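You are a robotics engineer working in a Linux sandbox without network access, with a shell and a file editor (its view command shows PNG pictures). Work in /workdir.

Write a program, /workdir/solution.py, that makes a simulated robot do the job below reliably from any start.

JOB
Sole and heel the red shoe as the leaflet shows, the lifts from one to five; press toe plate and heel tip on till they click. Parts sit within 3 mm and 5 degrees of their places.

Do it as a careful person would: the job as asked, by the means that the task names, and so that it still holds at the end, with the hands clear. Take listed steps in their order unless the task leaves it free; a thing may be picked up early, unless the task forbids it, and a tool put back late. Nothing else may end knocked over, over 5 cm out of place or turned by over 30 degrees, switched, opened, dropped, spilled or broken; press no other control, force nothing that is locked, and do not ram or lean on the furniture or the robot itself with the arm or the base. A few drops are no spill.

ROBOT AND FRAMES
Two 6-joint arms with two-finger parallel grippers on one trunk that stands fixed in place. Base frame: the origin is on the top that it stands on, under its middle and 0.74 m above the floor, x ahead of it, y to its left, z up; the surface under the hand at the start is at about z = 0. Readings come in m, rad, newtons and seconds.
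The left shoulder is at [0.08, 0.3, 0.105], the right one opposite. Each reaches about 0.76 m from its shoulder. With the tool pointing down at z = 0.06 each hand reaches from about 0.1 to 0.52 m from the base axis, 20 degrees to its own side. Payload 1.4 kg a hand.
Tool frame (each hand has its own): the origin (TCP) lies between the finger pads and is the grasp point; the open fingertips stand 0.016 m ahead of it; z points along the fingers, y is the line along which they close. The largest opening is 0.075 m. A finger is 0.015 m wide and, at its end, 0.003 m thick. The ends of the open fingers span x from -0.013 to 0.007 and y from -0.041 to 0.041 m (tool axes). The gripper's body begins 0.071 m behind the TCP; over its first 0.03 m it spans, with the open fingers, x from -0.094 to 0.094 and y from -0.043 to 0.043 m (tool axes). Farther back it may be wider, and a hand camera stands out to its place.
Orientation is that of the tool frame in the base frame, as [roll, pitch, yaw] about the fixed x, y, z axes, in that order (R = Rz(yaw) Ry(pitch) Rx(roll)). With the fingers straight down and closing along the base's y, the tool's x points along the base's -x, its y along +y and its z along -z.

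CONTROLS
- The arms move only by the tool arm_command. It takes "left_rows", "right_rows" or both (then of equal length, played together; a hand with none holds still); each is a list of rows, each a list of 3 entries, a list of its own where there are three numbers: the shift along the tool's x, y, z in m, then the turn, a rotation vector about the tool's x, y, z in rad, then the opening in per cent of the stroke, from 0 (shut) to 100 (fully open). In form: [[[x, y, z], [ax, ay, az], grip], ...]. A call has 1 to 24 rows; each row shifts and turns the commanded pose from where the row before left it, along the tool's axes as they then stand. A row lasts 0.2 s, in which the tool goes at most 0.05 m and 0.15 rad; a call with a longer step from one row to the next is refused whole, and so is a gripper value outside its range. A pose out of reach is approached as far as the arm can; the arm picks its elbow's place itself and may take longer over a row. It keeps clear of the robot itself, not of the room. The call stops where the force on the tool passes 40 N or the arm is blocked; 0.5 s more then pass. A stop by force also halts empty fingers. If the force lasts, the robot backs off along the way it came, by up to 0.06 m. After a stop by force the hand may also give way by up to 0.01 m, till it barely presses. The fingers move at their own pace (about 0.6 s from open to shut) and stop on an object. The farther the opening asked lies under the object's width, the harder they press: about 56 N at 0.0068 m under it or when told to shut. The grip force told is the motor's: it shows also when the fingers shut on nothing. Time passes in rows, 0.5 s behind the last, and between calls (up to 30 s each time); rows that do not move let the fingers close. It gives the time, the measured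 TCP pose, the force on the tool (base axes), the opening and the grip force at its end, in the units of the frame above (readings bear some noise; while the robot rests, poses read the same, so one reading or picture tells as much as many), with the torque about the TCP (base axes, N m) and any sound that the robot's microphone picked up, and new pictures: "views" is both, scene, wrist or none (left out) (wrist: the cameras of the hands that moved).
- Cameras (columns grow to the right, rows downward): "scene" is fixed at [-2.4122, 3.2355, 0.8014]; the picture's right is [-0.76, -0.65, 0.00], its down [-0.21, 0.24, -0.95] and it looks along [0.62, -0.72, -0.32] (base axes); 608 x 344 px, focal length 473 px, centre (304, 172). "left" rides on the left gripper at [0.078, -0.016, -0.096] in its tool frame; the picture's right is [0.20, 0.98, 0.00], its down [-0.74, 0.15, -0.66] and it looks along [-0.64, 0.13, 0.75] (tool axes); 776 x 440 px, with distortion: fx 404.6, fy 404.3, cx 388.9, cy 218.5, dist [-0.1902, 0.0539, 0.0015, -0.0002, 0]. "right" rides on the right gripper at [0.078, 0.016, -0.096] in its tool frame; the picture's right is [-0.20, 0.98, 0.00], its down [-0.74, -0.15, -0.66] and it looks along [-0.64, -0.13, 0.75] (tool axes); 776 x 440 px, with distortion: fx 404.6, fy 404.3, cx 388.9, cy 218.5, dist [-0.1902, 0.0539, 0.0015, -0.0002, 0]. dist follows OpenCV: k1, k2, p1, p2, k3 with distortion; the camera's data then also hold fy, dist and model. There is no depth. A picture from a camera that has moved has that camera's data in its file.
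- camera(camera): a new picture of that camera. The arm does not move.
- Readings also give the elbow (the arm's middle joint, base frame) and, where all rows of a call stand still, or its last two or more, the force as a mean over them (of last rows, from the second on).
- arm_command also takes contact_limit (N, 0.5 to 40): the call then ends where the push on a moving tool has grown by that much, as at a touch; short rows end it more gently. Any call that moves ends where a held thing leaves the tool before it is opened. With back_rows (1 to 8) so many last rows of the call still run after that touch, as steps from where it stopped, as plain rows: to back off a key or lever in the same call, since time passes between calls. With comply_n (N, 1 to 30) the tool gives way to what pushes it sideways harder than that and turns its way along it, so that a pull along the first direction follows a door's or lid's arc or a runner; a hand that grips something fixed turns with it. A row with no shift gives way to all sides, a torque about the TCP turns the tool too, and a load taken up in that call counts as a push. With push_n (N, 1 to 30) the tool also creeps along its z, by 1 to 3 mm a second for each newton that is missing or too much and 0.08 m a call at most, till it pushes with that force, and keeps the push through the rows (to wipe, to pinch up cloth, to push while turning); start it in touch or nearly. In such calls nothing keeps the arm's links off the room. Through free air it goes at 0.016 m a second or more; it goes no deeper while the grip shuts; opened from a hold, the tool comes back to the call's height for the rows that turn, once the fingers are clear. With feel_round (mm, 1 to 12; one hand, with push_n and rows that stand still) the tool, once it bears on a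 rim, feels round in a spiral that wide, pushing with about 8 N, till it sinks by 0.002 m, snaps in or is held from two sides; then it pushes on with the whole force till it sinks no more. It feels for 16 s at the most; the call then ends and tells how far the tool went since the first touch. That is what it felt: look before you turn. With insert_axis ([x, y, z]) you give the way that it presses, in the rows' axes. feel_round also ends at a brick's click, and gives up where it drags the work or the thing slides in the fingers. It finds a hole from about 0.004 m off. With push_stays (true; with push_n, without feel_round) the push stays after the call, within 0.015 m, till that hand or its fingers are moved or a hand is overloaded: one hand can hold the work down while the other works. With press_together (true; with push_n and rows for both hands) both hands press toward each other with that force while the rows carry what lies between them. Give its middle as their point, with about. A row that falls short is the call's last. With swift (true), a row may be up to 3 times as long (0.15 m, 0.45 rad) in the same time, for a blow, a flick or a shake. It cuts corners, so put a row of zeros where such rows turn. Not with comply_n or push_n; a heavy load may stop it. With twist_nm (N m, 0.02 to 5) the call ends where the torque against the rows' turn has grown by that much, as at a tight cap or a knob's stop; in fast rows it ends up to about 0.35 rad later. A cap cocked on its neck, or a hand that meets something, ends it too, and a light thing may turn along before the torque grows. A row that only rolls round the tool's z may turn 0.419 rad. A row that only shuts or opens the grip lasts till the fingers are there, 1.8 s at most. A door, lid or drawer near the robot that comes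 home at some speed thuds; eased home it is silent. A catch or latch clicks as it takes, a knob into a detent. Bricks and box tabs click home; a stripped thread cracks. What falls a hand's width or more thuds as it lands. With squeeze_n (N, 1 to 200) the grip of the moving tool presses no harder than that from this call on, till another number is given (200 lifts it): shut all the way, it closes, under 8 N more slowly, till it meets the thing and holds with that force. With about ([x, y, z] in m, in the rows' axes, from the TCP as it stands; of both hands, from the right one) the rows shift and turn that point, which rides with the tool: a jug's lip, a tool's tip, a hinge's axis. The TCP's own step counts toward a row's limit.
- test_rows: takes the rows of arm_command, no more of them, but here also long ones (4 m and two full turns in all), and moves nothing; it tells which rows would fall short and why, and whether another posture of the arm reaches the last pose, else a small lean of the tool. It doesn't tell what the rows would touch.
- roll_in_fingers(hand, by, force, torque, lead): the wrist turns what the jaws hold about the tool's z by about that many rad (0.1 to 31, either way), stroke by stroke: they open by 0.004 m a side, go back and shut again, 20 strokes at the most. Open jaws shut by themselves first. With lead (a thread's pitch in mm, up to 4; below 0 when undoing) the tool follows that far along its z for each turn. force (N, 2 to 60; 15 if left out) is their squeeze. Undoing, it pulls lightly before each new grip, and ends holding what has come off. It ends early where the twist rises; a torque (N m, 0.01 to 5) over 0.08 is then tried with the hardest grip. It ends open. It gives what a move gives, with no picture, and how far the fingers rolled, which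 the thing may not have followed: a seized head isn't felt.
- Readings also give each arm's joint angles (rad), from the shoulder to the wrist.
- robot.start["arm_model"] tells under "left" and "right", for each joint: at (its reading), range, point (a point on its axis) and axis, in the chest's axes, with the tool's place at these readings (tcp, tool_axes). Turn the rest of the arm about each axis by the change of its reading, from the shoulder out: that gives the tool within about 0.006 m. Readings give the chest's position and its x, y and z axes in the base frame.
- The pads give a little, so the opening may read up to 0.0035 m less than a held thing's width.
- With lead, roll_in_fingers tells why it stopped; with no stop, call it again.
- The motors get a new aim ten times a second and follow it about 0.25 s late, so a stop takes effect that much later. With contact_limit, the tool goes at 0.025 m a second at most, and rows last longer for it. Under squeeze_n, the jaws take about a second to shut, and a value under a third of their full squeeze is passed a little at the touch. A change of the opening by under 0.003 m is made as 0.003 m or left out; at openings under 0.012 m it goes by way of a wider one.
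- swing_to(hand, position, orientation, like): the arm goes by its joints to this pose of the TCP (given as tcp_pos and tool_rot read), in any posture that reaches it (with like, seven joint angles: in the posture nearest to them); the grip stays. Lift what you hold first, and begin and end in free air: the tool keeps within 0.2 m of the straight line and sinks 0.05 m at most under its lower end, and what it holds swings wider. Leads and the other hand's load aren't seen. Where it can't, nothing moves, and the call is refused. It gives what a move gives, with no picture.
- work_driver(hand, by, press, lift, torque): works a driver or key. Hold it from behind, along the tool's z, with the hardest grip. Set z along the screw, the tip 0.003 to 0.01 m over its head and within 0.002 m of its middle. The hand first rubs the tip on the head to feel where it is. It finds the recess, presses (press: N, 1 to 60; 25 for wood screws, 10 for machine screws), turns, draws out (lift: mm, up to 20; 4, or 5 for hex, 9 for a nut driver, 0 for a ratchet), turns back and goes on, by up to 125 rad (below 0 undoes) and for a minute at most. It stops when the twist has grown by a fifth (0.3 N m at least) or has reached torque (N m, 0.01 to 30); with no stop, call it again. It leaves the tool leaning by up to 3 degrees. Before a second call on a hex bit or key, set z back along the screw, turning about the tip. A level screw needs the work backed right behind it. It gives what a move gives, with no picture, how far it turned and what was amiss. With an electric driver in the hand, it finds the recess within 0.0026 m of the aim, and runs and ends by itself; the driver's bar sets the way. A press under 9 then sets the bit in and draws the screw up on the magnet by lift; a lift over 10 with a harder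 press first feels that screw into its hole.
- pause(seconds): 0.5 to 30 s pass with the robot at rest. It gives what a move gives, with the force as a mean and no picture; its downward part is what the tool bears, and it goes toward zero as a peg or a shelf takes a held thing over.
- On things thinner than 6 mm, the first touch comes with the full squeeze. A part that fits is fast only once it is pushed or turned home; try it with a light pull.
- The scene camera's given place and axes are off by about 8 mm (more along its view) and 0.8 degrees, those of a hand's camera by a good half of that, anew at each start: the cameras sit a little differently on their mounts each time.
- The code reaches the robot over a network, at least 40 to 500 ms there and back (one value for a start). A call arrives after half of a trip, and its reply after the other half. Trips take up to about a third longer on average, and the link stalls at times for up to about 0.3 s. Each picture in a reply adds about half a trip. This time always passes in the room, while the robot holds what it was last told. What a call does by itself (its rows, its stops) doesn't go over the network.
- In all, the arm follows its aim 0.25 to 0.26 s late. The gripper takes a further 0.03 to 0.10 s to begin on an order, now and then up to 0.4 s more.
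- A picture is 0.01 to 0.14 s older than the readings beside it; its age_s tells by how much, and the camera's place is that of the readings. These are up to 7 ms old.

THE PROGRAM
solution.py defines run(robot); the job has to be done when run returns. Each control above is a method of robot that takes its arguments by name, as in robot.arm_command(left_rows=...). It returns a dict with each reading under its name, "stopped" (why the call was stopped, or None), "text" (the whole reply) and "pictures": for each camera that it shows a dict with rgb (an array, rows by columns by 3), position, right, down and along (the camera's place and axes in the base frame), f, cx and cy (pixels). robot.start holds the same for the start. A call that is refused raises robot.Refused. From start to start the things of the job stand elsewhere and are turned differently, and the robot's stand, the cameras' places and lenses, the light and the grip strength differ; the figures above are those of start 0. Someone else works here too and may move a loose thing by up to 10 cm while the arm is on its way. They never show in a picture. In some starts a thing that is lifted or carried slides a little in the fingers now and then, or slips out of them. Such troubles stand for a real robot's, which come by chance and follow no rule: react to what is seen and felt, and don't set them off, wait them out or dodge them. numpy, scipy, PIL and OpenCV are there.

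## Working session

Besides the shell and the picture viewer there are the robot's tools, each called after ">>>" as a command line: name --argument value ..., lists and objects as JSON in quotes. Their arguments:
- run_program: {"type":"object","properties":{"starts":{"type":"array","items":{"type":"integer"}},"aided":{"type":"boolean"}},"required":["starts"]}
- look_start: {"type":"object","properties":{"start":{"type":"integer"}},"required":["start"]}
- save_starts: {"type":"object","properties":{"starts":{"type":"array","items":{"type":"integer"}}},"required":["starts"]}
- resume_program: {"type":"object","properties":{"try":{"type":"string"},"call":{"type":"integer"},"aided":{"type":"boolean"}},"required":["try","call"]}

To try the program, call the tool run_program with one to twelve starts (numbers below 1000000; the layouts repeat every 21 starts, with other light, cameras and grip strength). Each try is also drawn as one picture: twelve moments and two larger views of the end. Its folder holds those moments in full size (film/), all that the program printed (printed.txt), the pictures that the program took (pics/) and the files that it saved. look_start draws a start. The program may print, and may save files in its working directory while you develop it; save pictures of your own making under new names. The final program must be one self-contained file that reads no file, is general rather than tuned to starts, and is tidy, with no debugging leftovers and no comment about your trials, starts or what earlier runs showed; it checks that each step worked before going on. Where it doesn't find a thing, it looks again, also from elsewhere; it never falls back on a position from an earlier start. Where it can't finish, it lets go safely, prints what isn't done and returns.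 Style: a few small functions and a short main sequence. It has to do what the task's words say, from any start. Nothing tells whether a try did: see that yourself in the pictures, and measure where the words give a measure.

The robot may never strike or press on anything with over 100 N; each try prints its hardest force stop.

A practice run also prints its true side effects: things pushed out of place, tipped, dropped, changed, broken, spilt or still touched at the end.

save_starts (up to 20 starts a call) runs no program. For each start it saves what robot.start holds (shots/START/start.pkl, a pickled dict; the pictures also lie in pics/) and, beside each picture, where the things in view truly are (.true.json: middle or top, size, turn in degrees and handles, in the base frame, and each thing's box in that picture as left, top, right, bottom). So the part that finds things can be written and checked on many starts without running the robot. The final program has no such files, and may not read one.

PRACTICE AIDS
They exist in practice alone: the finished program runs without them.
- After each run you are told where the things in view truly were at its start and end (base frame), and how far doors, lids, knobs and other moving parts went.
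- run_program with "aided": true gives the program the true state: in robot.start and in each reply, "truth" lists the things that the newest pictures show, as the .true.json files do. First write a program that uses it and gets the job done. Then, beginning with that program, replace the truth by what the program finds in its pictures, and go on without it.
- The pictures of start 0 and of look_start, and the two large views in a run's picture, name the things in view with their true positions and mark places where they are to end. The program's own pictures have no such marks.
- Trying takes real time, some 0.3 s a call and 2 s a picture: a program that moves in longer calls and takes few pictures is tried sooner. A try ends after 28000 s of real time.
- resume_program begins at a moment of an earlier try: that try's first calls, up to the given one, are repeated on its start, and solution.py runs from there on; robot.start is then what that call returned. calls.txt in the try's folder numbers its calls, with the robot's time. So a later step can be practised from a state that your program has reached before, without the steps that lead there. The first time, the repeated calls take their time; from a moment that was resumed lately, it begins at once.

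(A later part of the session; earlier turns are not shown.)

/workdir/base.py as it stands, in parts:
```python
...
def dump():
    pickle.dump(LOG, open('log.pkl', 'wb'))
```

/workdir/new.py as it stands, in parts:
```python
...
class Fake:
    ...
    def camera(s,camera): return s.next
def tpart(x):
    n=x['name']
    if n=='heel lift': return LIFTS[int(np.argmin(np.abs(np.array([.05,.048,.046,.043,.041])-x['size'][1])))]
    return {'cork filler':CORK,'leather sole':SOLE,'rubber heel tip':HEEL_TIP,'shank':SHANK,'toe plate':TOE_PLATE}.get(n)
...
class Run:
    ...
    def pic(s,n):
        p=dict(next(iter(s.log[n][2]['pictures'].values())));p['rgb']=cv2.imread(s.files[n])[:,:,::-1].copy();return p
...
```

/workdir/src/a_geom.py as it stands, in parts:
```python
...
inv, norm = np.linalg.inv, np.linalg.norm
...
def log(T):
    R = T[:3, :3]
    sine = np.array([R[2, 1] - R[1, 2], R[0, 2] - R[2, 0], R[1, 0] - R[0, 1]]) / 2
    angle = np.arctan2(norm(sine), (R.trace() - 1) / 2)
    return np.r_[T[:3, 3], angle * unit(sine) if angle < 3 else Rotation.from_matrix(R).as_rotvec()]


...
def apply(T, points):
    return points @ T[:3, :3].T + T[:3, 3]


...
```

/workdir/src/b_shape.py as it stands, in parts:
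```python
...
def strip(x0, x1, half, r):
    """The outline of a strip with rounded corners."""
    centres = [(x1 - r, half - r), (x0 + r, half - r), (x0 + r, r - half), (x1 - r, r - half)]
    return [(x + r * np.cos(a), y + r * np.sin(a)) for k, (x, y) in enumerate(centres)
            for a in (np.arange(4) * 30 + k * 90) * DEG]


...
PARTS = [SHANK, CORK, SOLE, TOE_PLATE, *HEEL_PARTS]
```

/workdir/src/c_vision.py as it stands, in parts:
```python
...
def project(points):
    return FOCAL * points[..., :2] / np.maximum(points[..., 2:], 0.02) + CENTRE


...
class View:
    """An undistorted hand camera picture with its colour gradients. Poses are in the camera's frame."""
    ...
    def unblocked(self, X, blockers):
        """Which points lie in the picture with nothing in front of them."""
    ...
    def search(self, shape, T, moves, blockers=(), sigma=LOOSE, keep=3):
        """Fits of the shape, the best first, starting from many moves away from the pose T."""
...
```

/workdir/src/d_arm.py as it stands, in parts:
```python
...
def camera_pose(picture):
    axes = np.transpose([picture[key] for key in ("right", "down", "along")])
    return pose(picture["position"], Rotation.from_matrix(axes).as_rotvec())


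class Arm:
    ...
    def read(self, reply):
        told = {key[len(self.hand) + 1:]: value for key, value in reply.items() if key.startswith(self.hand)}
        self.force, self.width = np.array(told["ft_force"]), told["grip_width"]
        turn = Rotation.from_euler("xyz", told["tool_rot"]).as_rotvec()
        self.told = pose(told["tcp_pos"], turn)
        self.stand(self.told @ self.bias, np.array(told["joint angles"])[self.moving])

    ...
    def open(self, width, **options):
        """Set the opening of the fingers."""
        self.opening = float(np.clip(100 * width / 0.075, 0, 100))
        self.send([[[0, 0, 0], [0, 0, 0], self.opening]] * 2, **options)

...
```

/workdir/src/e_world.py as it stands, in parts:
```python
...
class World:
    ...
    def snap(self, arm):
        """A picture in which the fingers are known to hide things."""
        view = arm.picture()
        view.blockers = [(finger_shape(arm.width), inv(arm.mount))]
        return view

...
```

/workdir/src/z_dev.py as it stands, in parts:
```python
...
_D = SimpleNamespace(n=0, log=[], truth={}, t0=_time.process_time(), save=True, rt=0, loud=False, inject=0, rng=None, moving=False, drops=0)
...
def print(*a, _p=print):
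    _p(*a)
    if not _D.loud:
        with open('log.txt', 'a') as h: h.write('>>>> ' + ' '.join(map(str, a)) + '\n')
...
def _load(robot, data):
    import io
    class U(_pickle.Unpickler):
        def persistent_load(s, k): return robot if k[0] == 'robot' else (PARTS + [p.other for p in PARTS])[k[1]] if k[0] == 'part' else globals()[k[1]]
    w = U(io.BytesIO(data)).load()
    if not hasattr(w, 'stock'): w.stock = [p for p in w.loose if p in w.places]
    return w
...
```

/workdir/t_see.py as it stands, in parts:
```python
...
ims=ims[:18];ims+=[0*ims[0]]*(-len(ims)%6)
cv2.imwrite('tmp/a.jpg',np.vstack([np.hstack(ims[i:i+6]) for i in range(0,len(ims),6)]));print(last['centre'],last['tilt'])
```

```bash
cd /workdir && cat > lost.py <<'E'
# the pictures in which a lost part was sought, with its true place
from new import *
import re
exec(open('src/z_dev.py').read())
_D.save=False
import builtins;print=builtins.print
class R:
    def test_rows(s,**k): return {'text':''}
def events(run):
    r=Run(run);L=open(r.dir+'/log.txt').read().split('\n');out=[];cur=None
    st=sorted((int(re.search(r'state_(\d+)_',f).group(1)),f) for f in glob.glob(r.dir+'/state_*'))
    for l in L:
        m=re.match(r'\[(\d+) \d+s\] seek (.*)',l)
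        if m and int(m.group(1))>45: cur=dict(run=run,n=int(m.group(1)),part=m.group(2).strip(),calls=[],found=False);out.append(cur)
        elif re.match(r'\[\d+ \d+s\] (choose_grip|recover|advance)',l): cur=None
        elif cur is not None:
            m=re.match(r'\[(\d+) \d+s\]   look',l)
            if m: cur['calls'].append(int(m.group(1)))
            if 'FOUND' in l: cur['found']=True
    for e in out:
        e['state']=min(st,key=lambda s:abs(s[0]-e['n']))[1];e['truth']=None
        for n in e['calls']:
            for x in r.log[n][2].get('truth') or []:
                if tpart(x) and tpart(x).name==e['part']: e['truth']=x
    return out
def load(e):
    w=_load(R(),open(e['state'],'rb').read());p=next(p for p in PARTS if p.name==e['part'])
    w.places.pop(p,None);w.places.pop(p.other,None);w.last.setdefault(p.name,np.zeros(3))
    return w,p
def view_at(r,w,n):
    h=r.log[n][1]['camera'];arm=getattr(w,h);k=max(i for i in range(n) if r.log[i][0]=='arm_command')
    arm.local=np.eye(4);arm.held=None;arm.read(r.log[k][2]);arm.robot=Fake({'pictures':{h:r.pic(n)}})
    return w.snap(arm),arm
if __name__=='__main__':
    E=[]
    for run in sys.argv[1:]:
        r=Run(run)
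        for e in events(run):
            if not e['truth']: print('no truth',e['run'],e['n'],e['part']);continue
            w,p=load(e);c=np.array(e['truth']['centre']);good=[]
            for n in e['calls']:
                X=apply(inv(camera_pose(next(iter(r.log[n][2]['pictures'].values())))),c)
                if X[2]<.05 or norm(X)>.36 or len(good)>=6: continue
                v,arm=view_at(r,w,n);X=apply(inv(arm.camera()),c+np.array([(0,0,.004),(.015,0,.004),(-.015,0,.004),(0,.015,.004),(0,-.015,.004)]))
                if v.unblocked(X,[(w.shoe.shape,inv(arm.camera())@w.shoe.pose)]*int(c[2]<.1)).sum()>=4: good.append(n)
            e['good']=good;E.append(e);print(len(E)-1,e['run'],e['n'],e['part'],c,e['truth'].get('tilt'),'found' if e['found'] else 'LOST',len(e['calls']),good)
    pickle.dump(E,open('tmp/lost.pkl','wb'))
E
OMP_NUM_THREADS=1 timeout 570 python lost.py 029_start32 029_start36 029_start37 029_start38 030_start57 030_start58 030_start59
```

```text
0 029_start32 56 cork filler [0.26 0.36 0.02] 162 found 5 [58, 60, 62, 64, 65]
1 029_start32 130 cork filler [0.25 0.09 0.  ] 0 found 3 [132, 134, 135]
2 029_start32 180 toe plate [0.23 0.1  0.  ] 175 found 6 [185, 187, 190, 192, 193]
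3 029_start32 332 lift 3 [0.16 0.16 0.  ] 0 found 3 [334, 336, 337]
4 029_start32 354 lift 3 [0.15 0.22 0.  ] 180 found 8 [364, 366, 368, 369]
5 029_start32 396 shank [0.33 0.36 0.01] 23 found 3 [398, 400, 401]
6 029_start32 479 shank [0.19 0.12 0.01] 25 found 4 [483, 485, 486]
7 029_start32 646 heel tip [0.2  0.02 0.  ] 0 found 3 [649, 651, 652]
8 029_start32 783 lift 2 [ 0.18 -0.02  0.01] 169 found 3 [785, 787, 788]
9 029_start36 69 toe plate [0.23 0.13 0.  ] 0 found 4 [71, 73, 75, 76]
10 029_start36 95 toe plate [0.23 0.17 0.  ] 0 found 3 [97, 99, 100]
11 029_start36 130 toe plate [0.29 0.19 0.01] 150 LOST 61 [132, 134, 136, 138, 140, 142]
12 029_start36 322 lift 1 [0.19 0.08 0.  ] 0 found 4 [326, 328, 329]
13 029_start36 346 lift 1 [0.17 0.16 0.  ] 0 found 8 [358, 360, 361]
14 029_start36 411 lift 3 [ 0.41 -0.07  0.01] 0 found 3 [413, 415, 416]
15 029_start36 689 lift 2 [0.14 0.05 0.  ] 0 found 3 [692, 694, 695]
16 029_start36 742 lift 2 [0.25 0.18 0.01] 174 found 3 [744, 746, 747]
17 029_start36 801 lift 4 [ 0.2  -0.06  0.  ] 0 found 3 [803, 805, 806]
18 029_start36 1046 shank [0.27 0.43 0.02] 90 LOST 97 [1048, 1050, 1056, 1060, 1062, 1073]
19 029_start36 1269 sole [0.35 0.36 0.04] 0 found 3 [1271, 1273, 1274]
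20 029_start36 1291 sole [0.34 0.09 0.16] 9 LOST 53 [1293, 1297]
21 029_start37 59 lift 2 [0.12 0.03 0.  ] 180 found 4 [63, 65, 66]
22 029_start37 128 lift 2 [0.23 0.17 0.  ] 180 found 3 [130, 132, 133]
23 029_start37 223 lift 5 [0.22 0.16 0.  ] 0 found 3 [225, 227, 228]
24 029_start37 245 lift 5 [0.23 0.15 0.  ] 0 found 4 [247, 249, 251, 252]
25 029_start37 401 heel tip [0.3  0.22 0.01] 157 found 3 [403, 405, 406]
26 029_start37 433 cork filler [0.28 0.07 0.  ] 0 found 4 [437, 439, 440]
27 029_start37 466 lift 3 [0.24 0.06 0.01] 6 found 3 [471, 472]
28 029_start38 54 cork filler [0.23 0.13 0.  ] 0 found 3 [56, 58, 59]
29 029_start38 76 cork filler [0.13 0.01 0.  ] 180 found 8 [81, 90, 93, 94]
30 029_start38 168 lift 5 [0.17 0.1  0.01] 6 found 3 [170, 172, 173]
31 029_start38 215 lift 5 [0.23 0.17 0.  ] 180 found 4 [219, 221, 222]
32 029_start38 272 toe plate [0.27 0.27 0.01] 0 found 3 [274, 276, 277]
33 029_start38 300 toe plate [0.22 0.1  0.  ] 180 LOST 52 [302, 304, 306, 308, 314, 366]
34 029_start38 455 shank [0.28 0.45 0.04] 0 found 3 [457, 459, 460]
35 029_start38 477 shank [0.34 0.3  0.06] 25 LOST 90 [479, 481, 483, 485, 487, 489]
36 029_start38 704 lift 2 [ 0.17 -0.1   0.02] 90 LOST 52 [706, 708, 710, 712, 714, 716]
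37 029_start38 855 heel tip [ 0.19 -0.01  0.01] 0 found 12 [857, 860, 862, 864, 867, 870]
38 029_start38 921 heel tip [0.06 0.14 0.  ] 0 LOST 4 [923, 927, 929]
39 029_start38 941 heel tip [0.06 0.14 0.  ] 0 found 3 [943, 945, 946]
40 029_start38 980 heel tip [0.26 0.15 0.  ] 180 found 4 [984, 986, 987]
41 030_start57 194 toe plate [0.32 0.23 0.01] 146 LOST 52 [196, 198, 200, 202, 204, 206]
42 030_start58 330 toe plate [0.2 0.1 0. ] 0 found 3 [332, 334, 335]
43 030_start58 341 toe plate [0.12 0.09 0.  ] 0 found 3 [343, 345, 346]
44 030_start58 813 heel tip [0.2 0.1 0. ] 0 found 5 [819, 821, 822]
45 030_start59 190 shank [0.34 0.14 0.14] 14 LOST 18 [192, 194, 196]
no truth 030_start59 243 shank
no truth 030_start59 258 shank
```

```bash
cd /workdir && cat > t_see2.py <<'E'
from lost import *
E=pickle.load(open('tmp/lost.pkl','rb'));ims=[];runs={}
for i in map(int,sys.argv[1:]):
    e=E[i];r=runs.setdefault(e['run'],None) or Run(e['run']);runs[e['run']]=r
    for n in (e['good']*2)[:2]:
        p=r.pic(n);X=apply(inv(camera_pose(p)),np.array(e['truth']['centre']));u,v=project(X).astype(int).clip(0,(959,539));h=100 if e['part'] not in('sole','shank') else 150
        im=cv2.copyMakeBorder(View(p).rgb.astype(np.uint8)[:,:,::-1],h,h,h,h,0)[v:v+2*h,u:u+2*h][::-1,::-1]
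        im=cv2.resize(im,(300,300),interpolation=cv2.INTER_CUBIC);cv2.putText(im,f"{i} {e['part']} {n}",(4,16),0,.55,(0,255,255),2);ims.append(im)
ims+=[0*ims[0]]*(-len(ims)%6)
cv2.imwrite('tmp/a.jpg',np.vstack([np.hstack(ims[i:i+6]) for i in range(0,len(ims),6)]))
E
OMP_NUM_THREADS=1 python t_see2.py 2 11 18 20 29 33 35 36 37 45 0 25
```

```text
(no output)
```

View /workdir/tmp/a.jpg

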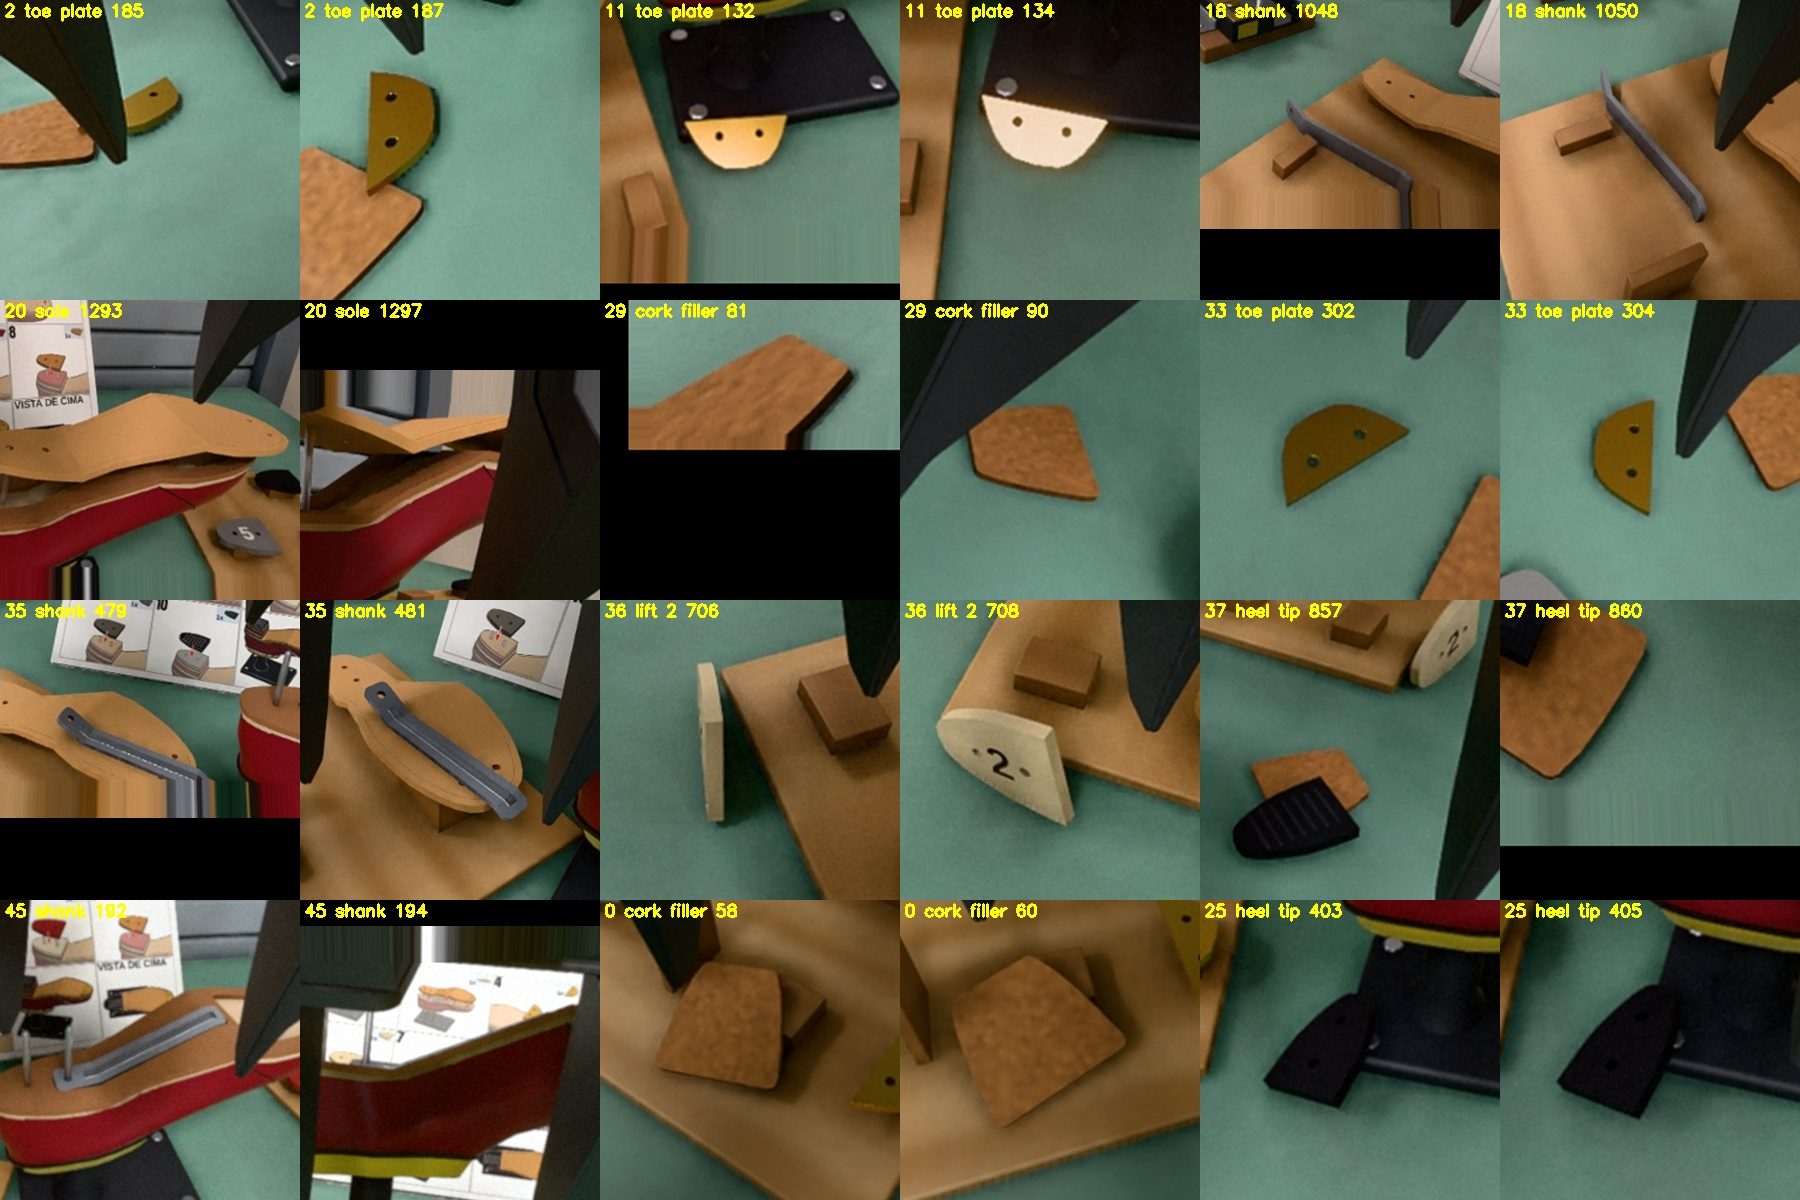

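```bash
cd /workdir; wc -l src/*.py; cat build.sh; cat src/a_geom.py src/b_shape.py
```

```text
   90 src/a_geom.py
  254 src/b_shape.py
  237 src/c_vision.py
  174 src/d_arm.py
  248 src/e_world.py
   74 src/f_route.py
  463 src/g_job.py
  141 src/z_dev.py
 1681 total
#!/bin/bash
# ./build.sh [dev]
cd /workdir
python - "$@" <<'PY'
import glob,sys
fs=sorted(glob.glob('src/[a-y]_*.py'))+(['src/z_dev.py'] if 'dev' in sys.argv else [])
s='\n\n\n'.join(open(f).read().strip('\n') for f in fs)+'\n'
for a in sys.argv[1:]:
    if a.endswith('.py'): s+=open(a).read()
open('solution.py','w').write(s);compile(s,'solution.py','exec');print(len(s.split('\n')),'lines')
PY
"""Sole and heel the red shoe.

The hand cameras fit edge models of the shoe, the parts and the fingers. All sightings together calibrate the
arms as the work goes on. The left hand sets every part; the right hand brings it those that it cannot reach.
"""
from collections import Counter, namedtuple
from contextlib import suppress
from functools import lru_cache
from itertools import combinations, product
from types import SimpleNamespace

import cv2
import numpy as np
from scipy.linalg import block_diag
from scipy.spatial import ConvexHull
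from scipy.spatial.transform import Rotation

MM, DEG = 1e-3, np.pi / 180
inv, norm = np.linalg.inv, np.linalg.norm


class Failed(Exception):
    """A step that could not be done."""


class Missed(Failed):
    """A step went wrong in a way that another try can make good."""


# ---------------------------------------------------------------- poses

def pose(shift=(0, 0, 0), turn=(0, 0, 0)):
    """A 4 x 4 pose from a shift and a rotation vector."""
    T = np.eye(4)
    T[:3, :3] = cv2.Rodrigues(np.array(turn, float))[0]
    T[:3, 3] = shift
    return T


def exp(v):
    return pose(v[:3], v[3:])


def log(T):
    R = T[:3, :3]
    sine = np.array([R[2, 1] - R[1, 2], R[0, 2] - R[2, 0], R[1, 0] - R[0, 1]]) / 2
    angle = np.arctan2(norm(sine), (R.trace() - 1) / 2)
    return np.r_[T[:3, 3], angle * unit(sine) if angle < 3 else Rotation.from_matrix(R).as_rotvec()]


def adjoint(T):
    """Carries a small motion from the frame T into the frame that T is given in."""
    (x, y, z), A = T[:3, 3], np.zeros((6, 6))
    A[:3, :3] = A[3:, 3:] = T[:3, :3]
    A[:3, 3:] = np.array([[0, -z, y], [z, 0, -x], [-y, x, 0]]) @ T[:3, :3]
    return A


def apply(T, points):
    return points @ T[:3, :3].T + T[:3, 3]


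def unit(v):
    return v / np.maximum(norm(v, axis=-1, keepdims=True), 1e-12)


def level(place, yaw):
    return pose(place, (0, 0, yaw))


def up(height):
    return pose((0, 0, height))


def heading(T):
    return np.arctan2(T[1, 0], T[0, 0])


def tilt(T):
    return np.arccos(np.clip(T[2, 2], -1, 1))


def pointing(yaw, lean):
    """The tool pointing down, its camera facing along yaw and its fingers leaning forward by lean."""
    return level((0, 0, 0), yaw) @ pose(turn=(0, np.pi - lean, 0))


def spread(shift, turn):
    """Six sizes of a motion, from mm and degrees."""
    return np.r_[np.broadcast_to(shift, 3) * MM, np.broadcast_to(turn, 3) * DEG]
# ---------------------------------------------------------------- shapes

class Shape:
    """Edge points and convex solids of a thing. It is drawn in mm and kept in m."""

    def __init__(self):
        self.points, self.tangents, self.walls = np.zeros((3, 0, 3))
        self.radii, self.slants, self.owners, self.solids = np.zeros(0), np.zeros(0), np.zeros(0, int), []

    def line(self, corners, wall=0, slant=0.2, radius=0., gap=2., owner=0):
        """Edges through the corners. With a wall (1: right, -1: left) they show only while it faces the eye by slant."""
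        corners = np.array(corners, float) * MM
        for a, b in zip(corners, corners[1:]):
            n = max(1, round(norm(b - a) / MM / gap))
            self.points = np.r_[self.points, a + (np.arange(n)[:, None] + 0.5) / n * (b - a)]
            self.tangents = np.r_[self.tangents, [unit(b - a)] * n]
            self.walls = np.r_[self.walls, [wall * unit(np.cross(b - a, [0, 0, 1]))] * n]
            self.radii = np.r_[self.radii, [radius * MM] * n]
            self.slants = np.r_[self.slants, [slant * abs(wall)] * n]
            self.owners = np.r_[self.owners, [owner] * n]
        return self

    def ring(self, x, y, z, radius, owner=0):
        angles = np.linspace(0, 2 * np.pi, 13)
        return self.line([(x + radius * np.cos(a), y + radius * np.sin(a), z) for a in angles], gap=9, owner=owner)

    def solid(self, corners):
        corners = np.array(corners, float) * MM
        self.solids.append((0, np.unique(ConvexHull(corners).equations.round(5), axis=0), corners))
        return self

    def add(self, other, T):
        """Take in another shape that stands at T."""
        first = 1 + self.owners.max(initial=-1)
        self.points = np.r_[self.points, apply(T, other.points)]
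        self.tangents = np.r_[self.tangents, other.tangents @ T[:3, :3].T]
        self.walls = np.r_[self.walls, other.walls @ T[:3, :3].T]
        self.radii, self.slants = np.r_[self.radii, other.radii], np.r_[self.slants, other.slants]
        self.owners = np.r_[self.owners, other.owners + first]
        self.solids += [(owner + first, planes @ inv(T), apply(T, corners)) for owner, planes, corners in other.solids]
        return self

    def distances(self, points):
        """About how far each of the points is from the solids."""
        return np.min([(points @ planes[:, :3].T + planes[:, 3]).max(1) for _, planes, _ in self.solids], axis=0)


# The shoe's frame: the origin is the foot of the rear heel pin, x points to the toe, z up.
BENDS, SHOE_HEIGHT, BLOCK_HEIGHT, BOARD_HEIGHT = (42.1, 114), 118.7 * MM, 20 * MM, 8 * MM
HEEL_PINS, TOE_PINS = [(0, 0), (24, 0)], [(189.2, 4.6), (189.2, -16.5)]
WELT = [(-22.2, -0.6), (-21.8, -5.3), (-20.9, -10), (-15.7, -15), (-7.1, -18.8), (1.9, -21.3), (11.5, -23.4),
        (23.7, -24.4), (38.4, -25), (62.4, -24.7), (74.8, -27.3), (102.1, -34.5), (121, -38.9), (136, -41.1),
        (148, -40.3), (161.9, -38.7), (174.2, -36.4), (187.9, -31.4), (197.3, -26.5), (202.9, -21.5), (205.7, -15.9),
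        (206.5, -6.4), (205.6, 3.1), (202.5, 9.2), (195.9, 15.7), (184.6, 22.1), (173, 27.5), (160.6, 31.1),
        (148.5, 33.9), (135.7, 36.3), (120.5, 35.9), (104, 34.1), (89.5, 32.1), (62.5, 27.7), (38.2, 26.5),
        (23.7, 25.2), (11.5, 23.4), (1.9, 20.8), (-6.4, 17.9), (-14, 14.3), (-19, 10.4), (-21.3, 6.5)]
POCKET = [(128.8, -26.8), (131.8, -29.7), (145.8, -29.2), (160, -27.6), (170.8, -25.6), (179.4, -22.7), (181.4, -20.7),
          (181.4, 10.6), (180, 13.1), (171, 17.4), (160.4, 20.7), (146.4, 24), (134.8, 26.2), (131.1, 25.6),
          (128.9, 23.4)]
TOE = [(181.1, -32.2), (189.6, -28.7), (196.7, -24.8), (201.5, -20.5), (204.2, -15.5), (205, -6.2), (204.1, 2.8),
       (201.4, 8.2), (194.3, 14.9), (181.2, 22.3)]
HEEL = [(0.005, 0.06), (0.019, 0.274), (0.06, 0.421), (0.137, 0.568), (0.252, 0.708), (0.396, 0.838), (0.538, 0.937),
        (0.747, 0.984), (1, 1)]


def rise(x):
    """The height of the welt along the shoe."""
    return np.interp(x, BENDS, (0, 33.9))


def draped(outline, height, side=1):
    """A closed outline laid over the welt at a height, with corners at its bends; upside down for side -1."""
    outline, corners = np.array(outline, float), []
    for a, b in zip(outline, np.roll(outline, -1, 0)):
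        cuts = sorted((x - a[0]) / (b[0] - a[0]) for x in BENDS if (a[0] - x) * (b[0] - x) < 0)
        corners += [a + t * (b - a) for t in [0, *cuts]]
    corners = np.array(corners + corners[:1])
    return np.c_[corners, side * rise(corners[:, 0]) + height]


def sections(corners):
    """The corners of the heel, the waist and the forepart."""
    limits = (-np.inf, *BENDS, np.inf)
    parts = [corners[(corners[:, 0] > a - 1e-6) & (corners[:, 0] < b + 1e-6)] for a, b in zip(limits, limits[1:])]
    return [part for part in parts if len(part) > 2]


def strip(x0, x1, half, r):
    """The outline of a strip with rounded corners."""
    centres = [(x1 - r, half - r), (x0 + r, half - r), (x0 + r, r - half), (x1 - r, r - half)]
    return [(x + r * np.cos(a), y + r * np.sin(a)) for k, (x, y) in enumerate(centres)
            for a in (np.arange(4) * 30 + k * 90) * DEG]


def inset(outline, by):
    outline = np.array(outline)
    inward = unit(np.roll(outline, -1, 0) - outline) @ [[0, 1], [-1, 0]]
    both = inward + np.roll(inward, 1, 0)
    return outline + by * both / (both * inward).sum(1, keepdims=True)


def heel_outline(back, half):
    side = np.array(HEEL) * (38 - back, half) + (back, 0)
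    return np.r_[side * (1, -1), side[::-1]]


def boxes(*spans):
    """A shape of boxes, each given by its spans along x, y and z."""
    shape = Shape()
    for span in spans:
        shape.solid(list(product(*span)))
    return shape


def shoe_shape():
    shape, welt = boxes(((-6, 120), (-43, 40), (-119, -108))), draped(WELT, 0)
    shape.line(welt).line(welt - (0, 0, 3.85), wall=1)
    for hollow in strip(15, 123.9, 8.8, 4.6), POCKET:
        shape.line(draped(hollow, 0)).line(draped(hollow, -3.8), wall=-1)
    for (pins, foot, top, radius), side in product([(HEEL_PINS, 4, 36, 1.95), (TOE_PINS, 37, 41, 1.45)], (1, -1)):
        for x, y in pins:
            shape.line([(x, y, foot), (x, y, top)], radius=radius * side, owner=1)
    for x, y in product((3.9, 110.1), (-32.5, 29.5)):
        shape.ring(x, y, -106.8, 4.95, owner=2)
    for top in sections(welt - (0, 0, 1)):
        shape.solid(np.r_[top, np.c_[top[:, :2], np.interp(top[:, 0], (80, 150, 208), (-62, -15, 12))]])
    return shape.solid([(30 + 20 * np.cos(a), 20 * np.sin(a), z) for a, z in product(range(6), (-60, -103))])


PINS = boxes(((-2, 2), (-2, 2), (0, 39)), ((22, 26), (-2, 2), (0, 39)))
TRUNK = boxes(((-55, 55), (-55, 55), (0, 80)), ((-25, 25), (-25, 25), (0, 600)),
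              *[((60 - x, 60 + x), (side - y, side + y), (0, z))
                for side in (-300, 300) for x, y, z in [(48, 45, 135), (38, 100, 15)]])
SOLE_BOARD = boxes(((-130, 130), (-115, 115), (0, 8)), ((-100, -60), (43, 77), (0, 20)), ((34, 84), (39, 80), (0, 54)),
                   ((-103, -90), (-67, -33), (0, 20)), ((-7, -1), (-67, -33), (0, 54)), ((38, 64), (-63, -37), (0, 20)),
                   ((104, 118), (-64, -36), (0, 20)))
HEEL_BOARD = boxes(((-88, 88), (-125, 125), (0, 8)),
                   *[((x - 17, x + 17), (y - 13, y + 13), (0, 20)) for x, y in product((-46, 46), (-85, 0, 85))])


def finger_shape(width):
    """The outlines of the fingers and the solids of the gripper, in the tool's frame."""
    shape, half = Shape(), width / MM / 2
    for side in 1, -1:
        def place(corners):
            return [(x, side * (y + half), z) for x, y, z in corners]
        shape.line(place([(7.2, 20.6, -42.4), (7.1, 7.62, -11), (7, 2.82, 16.05), (7, 0, 16.05), (-3.8, 0, 16),
                          (-16.9, 0.07, 1.8), (-50.8, 2.45, -35.2)]), gap=1.5)
        tip, waist, root = ([(x, y, z) for x, y in product((7, back), sides)] for back, sides, z in
                            [(-3.8, (0, 2.8), 16), (-28.6, (1, 7.6), -11), (-66, (2, 24), -50)])
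        shape.solid(place(tip + waist)).solid(place(waist + root)).solid(place(product((7, -94), (2, 25), (-48, -62))))
        shape.solid(place(product((-5, 9), (-half - 25, 27), (-80, -64))))
    return shape.solid(list(product((-94, 7), (-45, 45), (-100, -71))))


@lru_cache
def hand_points(width):
    """Points all over the hand with its motor and camera, in the tool's frame, and the room that each one needs."""
    body = boxes(((-94, 12), (-45, 45), (-100, -62)), ((-75, 28), (-28, 28), (-190, -100)),
                 ((60, 100), (-38, 38), (-130, -84)))
    solids = finger_shape(width).solids[:-1] + body.solids
    points = np.concatenate([np.linspace(a, b, 13) for _, _, corners in solids for a, b in combinations(corners, 2)])
    cells = (points / np.where(points[:, 2:] > 0, 0.002, 0.009)).round()
    points = points[np.unique(np.c_[cells, points[:, 2] > 0], axis=0, return_index=True)[1]]
    return points, np.interp(points[:, 2], (-0.05, 0.005), (0.005, 0.0015))


Grip = namedtuple("Grip", "pose hold width")


class Part:
    """A part of the kit. Its frame lies on its underside, at the first of its holds.

    floor: the height of the underside over the welt once it is seated.
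    holds: places in the shoe's frame where it can be pinched, and whether across the shoe. It is set by the first.
    entry, rim: how far over its seat it meets its pins, and then a rim or further pins.
    colour: the logarithms of red over green, blue over green, and green.
    home: its board and its place on that.
    other: the same part lying the other way up. The side of the one on its face is -1.
    """

    def __init__(self, name, outline, thick, floor, holes, holds, entry, rim, colour, home, clicks=False, other=None):
        self.name, self.colour, self.clicks, self.across = name, np.array(colour), clicks, holds[0][2]
        self.thick, self.floor, self.entry, self.rim = thick * MM, floor * MM, entry * MM, rim * MM
        self.side, self.black = -1 if other else 1, colour[2] < 3.3

        def underside(x, y):
            return np.array([x, y, self.side * rise(x) + floor]) * MM

        self.seat, self.spare = pose(underside(*holds[0][:2])), (0.8 if clicks else 1.2) * MM
        shape, top = Shape(), draped(outline, floor + thick, self.side)
        shape.line(top, wall=-1 if self.black else 0, slant=-0.2).line(top - (0, 0, thick), wall=1)
        for x, y in holes:
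            shape.ring(x, y, underside(x, y)[2] / MM + thick, 2.15 if clicks else 2.5)
        for corners in sections(top):
            shape.solid(np.r_[corners, corners - (0, 0, thick)])
        self.shape = Shape().add(shape, inv(self.seat))
        self.face = apply(inv(self.seat), draped(inset(outline, 3), floor + thick, self.side) * MM)
        self.pins = np.array([underside(x, y) - self.seat[:3, 3] for x, y in holes]).reshape(-1, 3)
        self.foot = -self.shape.points[:, 2].min()
        heel, toe = top[:, 0].min(), top[:, 0].max()
        self.lying = pose(turn=(0, np.arctan((rise(toe) - rise(heel)) / (heel - BENDS[1] if other else toe - BENDS[0])), 0))
        self.lying = up(-apply(self.lying, self.shape.points)[:, 2].min()) @ self.lying
        self.board, self.home = home[0], pose((home[1] * MM, home[2] * MM, BLOCK_HEIGHT + self.foot))
        self.holds = [self.pinch(inv(self.seat) @ level(underside(x, y), np.pi if across else np.pi / 2))
                      for x, y, across in holds]
        self.other = other or Part(name, np.array(outline)[::-1] * (1, -1), thick, -floor - thick, [(x, -y) for x, y in holes],
                                   [(x, -y, across) for x, y, across in holds], entry, rim, colour, home, clicks, self)

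    def overturned(self):
        """Where the frame of its other side lies."""
        return inv(self.seat) @ pose(turn=(np.pi, 0, 0)) @ self.other.seat

    def pinch(self, frame):
        """Centre a frame between fingers that close along its y; give it with the width there."""
        points = apply(inv(frame), self.shape.points)
        sides = points[np.abs(points[:, 0]) < 5 * MM, 1]
        return frame @ pose((0, (sides.min() + sides.max()) / 2, 0)), np.ptp(sides)

    def grip(self, lean, cant=0, hold=0, turn=0):
        """The tool's pose in the part's frame. The fingers' lower corners end just above the underside."""
        frame, width = self.holds[hold]
        corner = np.array([np.interp(lean, (-0.25, 0.25), (-2, 5)), 0, 16]) * MM
        T = frame @ level((0, 0, 0), turn) @ pose(turn=(cant, 0, 0)) @ pointing(0, lean) @ pose(-corner)
        x, _, z = apply(self.seat @ T, np.array([(7, 0, 16), (-3.8, 0, 16)]) * MM).T
        over = z - self.side * rise(x / MM) * MM - self.floor
        return Grip(up(self.spare - over.min() - abs(np.tan(cant)) * width / 2) @ T, frame, width)

    def setting_grips(self):
        """The grips in which it can be set, the best first."""
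        return [self.grip((-lean if self.across else lean) * DEG) for lean in (15, 18, 21, 24, 28, 32, 12)]


def heel_part(name, back, half, thick, floor, holes, colour, home):
    return Part(name, heel_outline(back, half), thick, floor, holes, [((38 + back) / 2, 0, False), (30, 0, True)],
                39.3 - floor, 2, colour, (HEEL_BOARD, *home), clicks=not holes)


SHANK = Part("shank", strip(16.1, 122.8, 8, 3.8), 3.45, -3.8, HEEL_PINS[1:], [(58, 0, True), (90, 0, True), (33, 0, True)],
             43.1, 3.8, (-0.03, 0.04, 4.95), (SOLE_BOARD, -65.3, -49.6))
CORK = Part("cork filler", inset(POCKET, 1.2), 3.65, -3.8, [], [(155, -3, False), (142, -2, True)],
            3.8, 3.8, (0.39, -0.56, 4.6), (SOLE_BOARD, 52.5, -49.3))
SOLE = Part("sole", inset(WELT, -0.5), 4.87, 0.15, HEEL_PINS + TOE_PINS, [(58, 1.2, True), (33, 0.6, True), (86, 0, True)],
            39.2, 8, (0.27, -0.4, 5.05), (SOLE_BOARD, -35, 63.4))
TOE_PLATE = Part("toe plate", TOE, 4.05, 5.15, TOE_PINS, [(193, -6, False), (182, -5, True)],
                 4, 0, (0.26, -1.4, 4.55), (SOLE_BOARD, 112.8, -49.6), clicks=True)
LIFTS = [heel_part("lift 1", -23, 25, 5.9, 5.15, HEEL_PINS, (0.63, -0.56, 3.9), (42.3, 0)),
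         heel_part("lift 2", -21.7, 23.8, 5.9, 11.15, HEEL_PINS, (0.1, -0.19, 5.26), (-49.3, -85.5)),
         heel_part("lift 3", -20.5, 22.6, 5.9, 17.2, HEEL_PINS, (1.24, -0.17, 3.75), (-49.6, 85)),
         heel_part("lift 4", -19.4, 21.65, 5.9, 23.2, HEEL_PINS, (0.32, -0.49, 4.88), (43.3, -85.3)),
         heel_part("lift 5", -18.1, 20.4, 5.9, 29.25, HEEL_PINS, (0.02, -0.02, 4.7), (-48.6, 0))]
HEEL_TIP = heel_part("heel tip", -17.1, 19.2, 6.35, 35.4, [], (0.06, 0.1, 2.95), (44, 85.2))
HEEL_PARTS = [*LIFTS, HEEL_TIP]
PARTS = [SHANK, CORK, SOLE, TOE_PLATE, *HEEL_PARTS]
```

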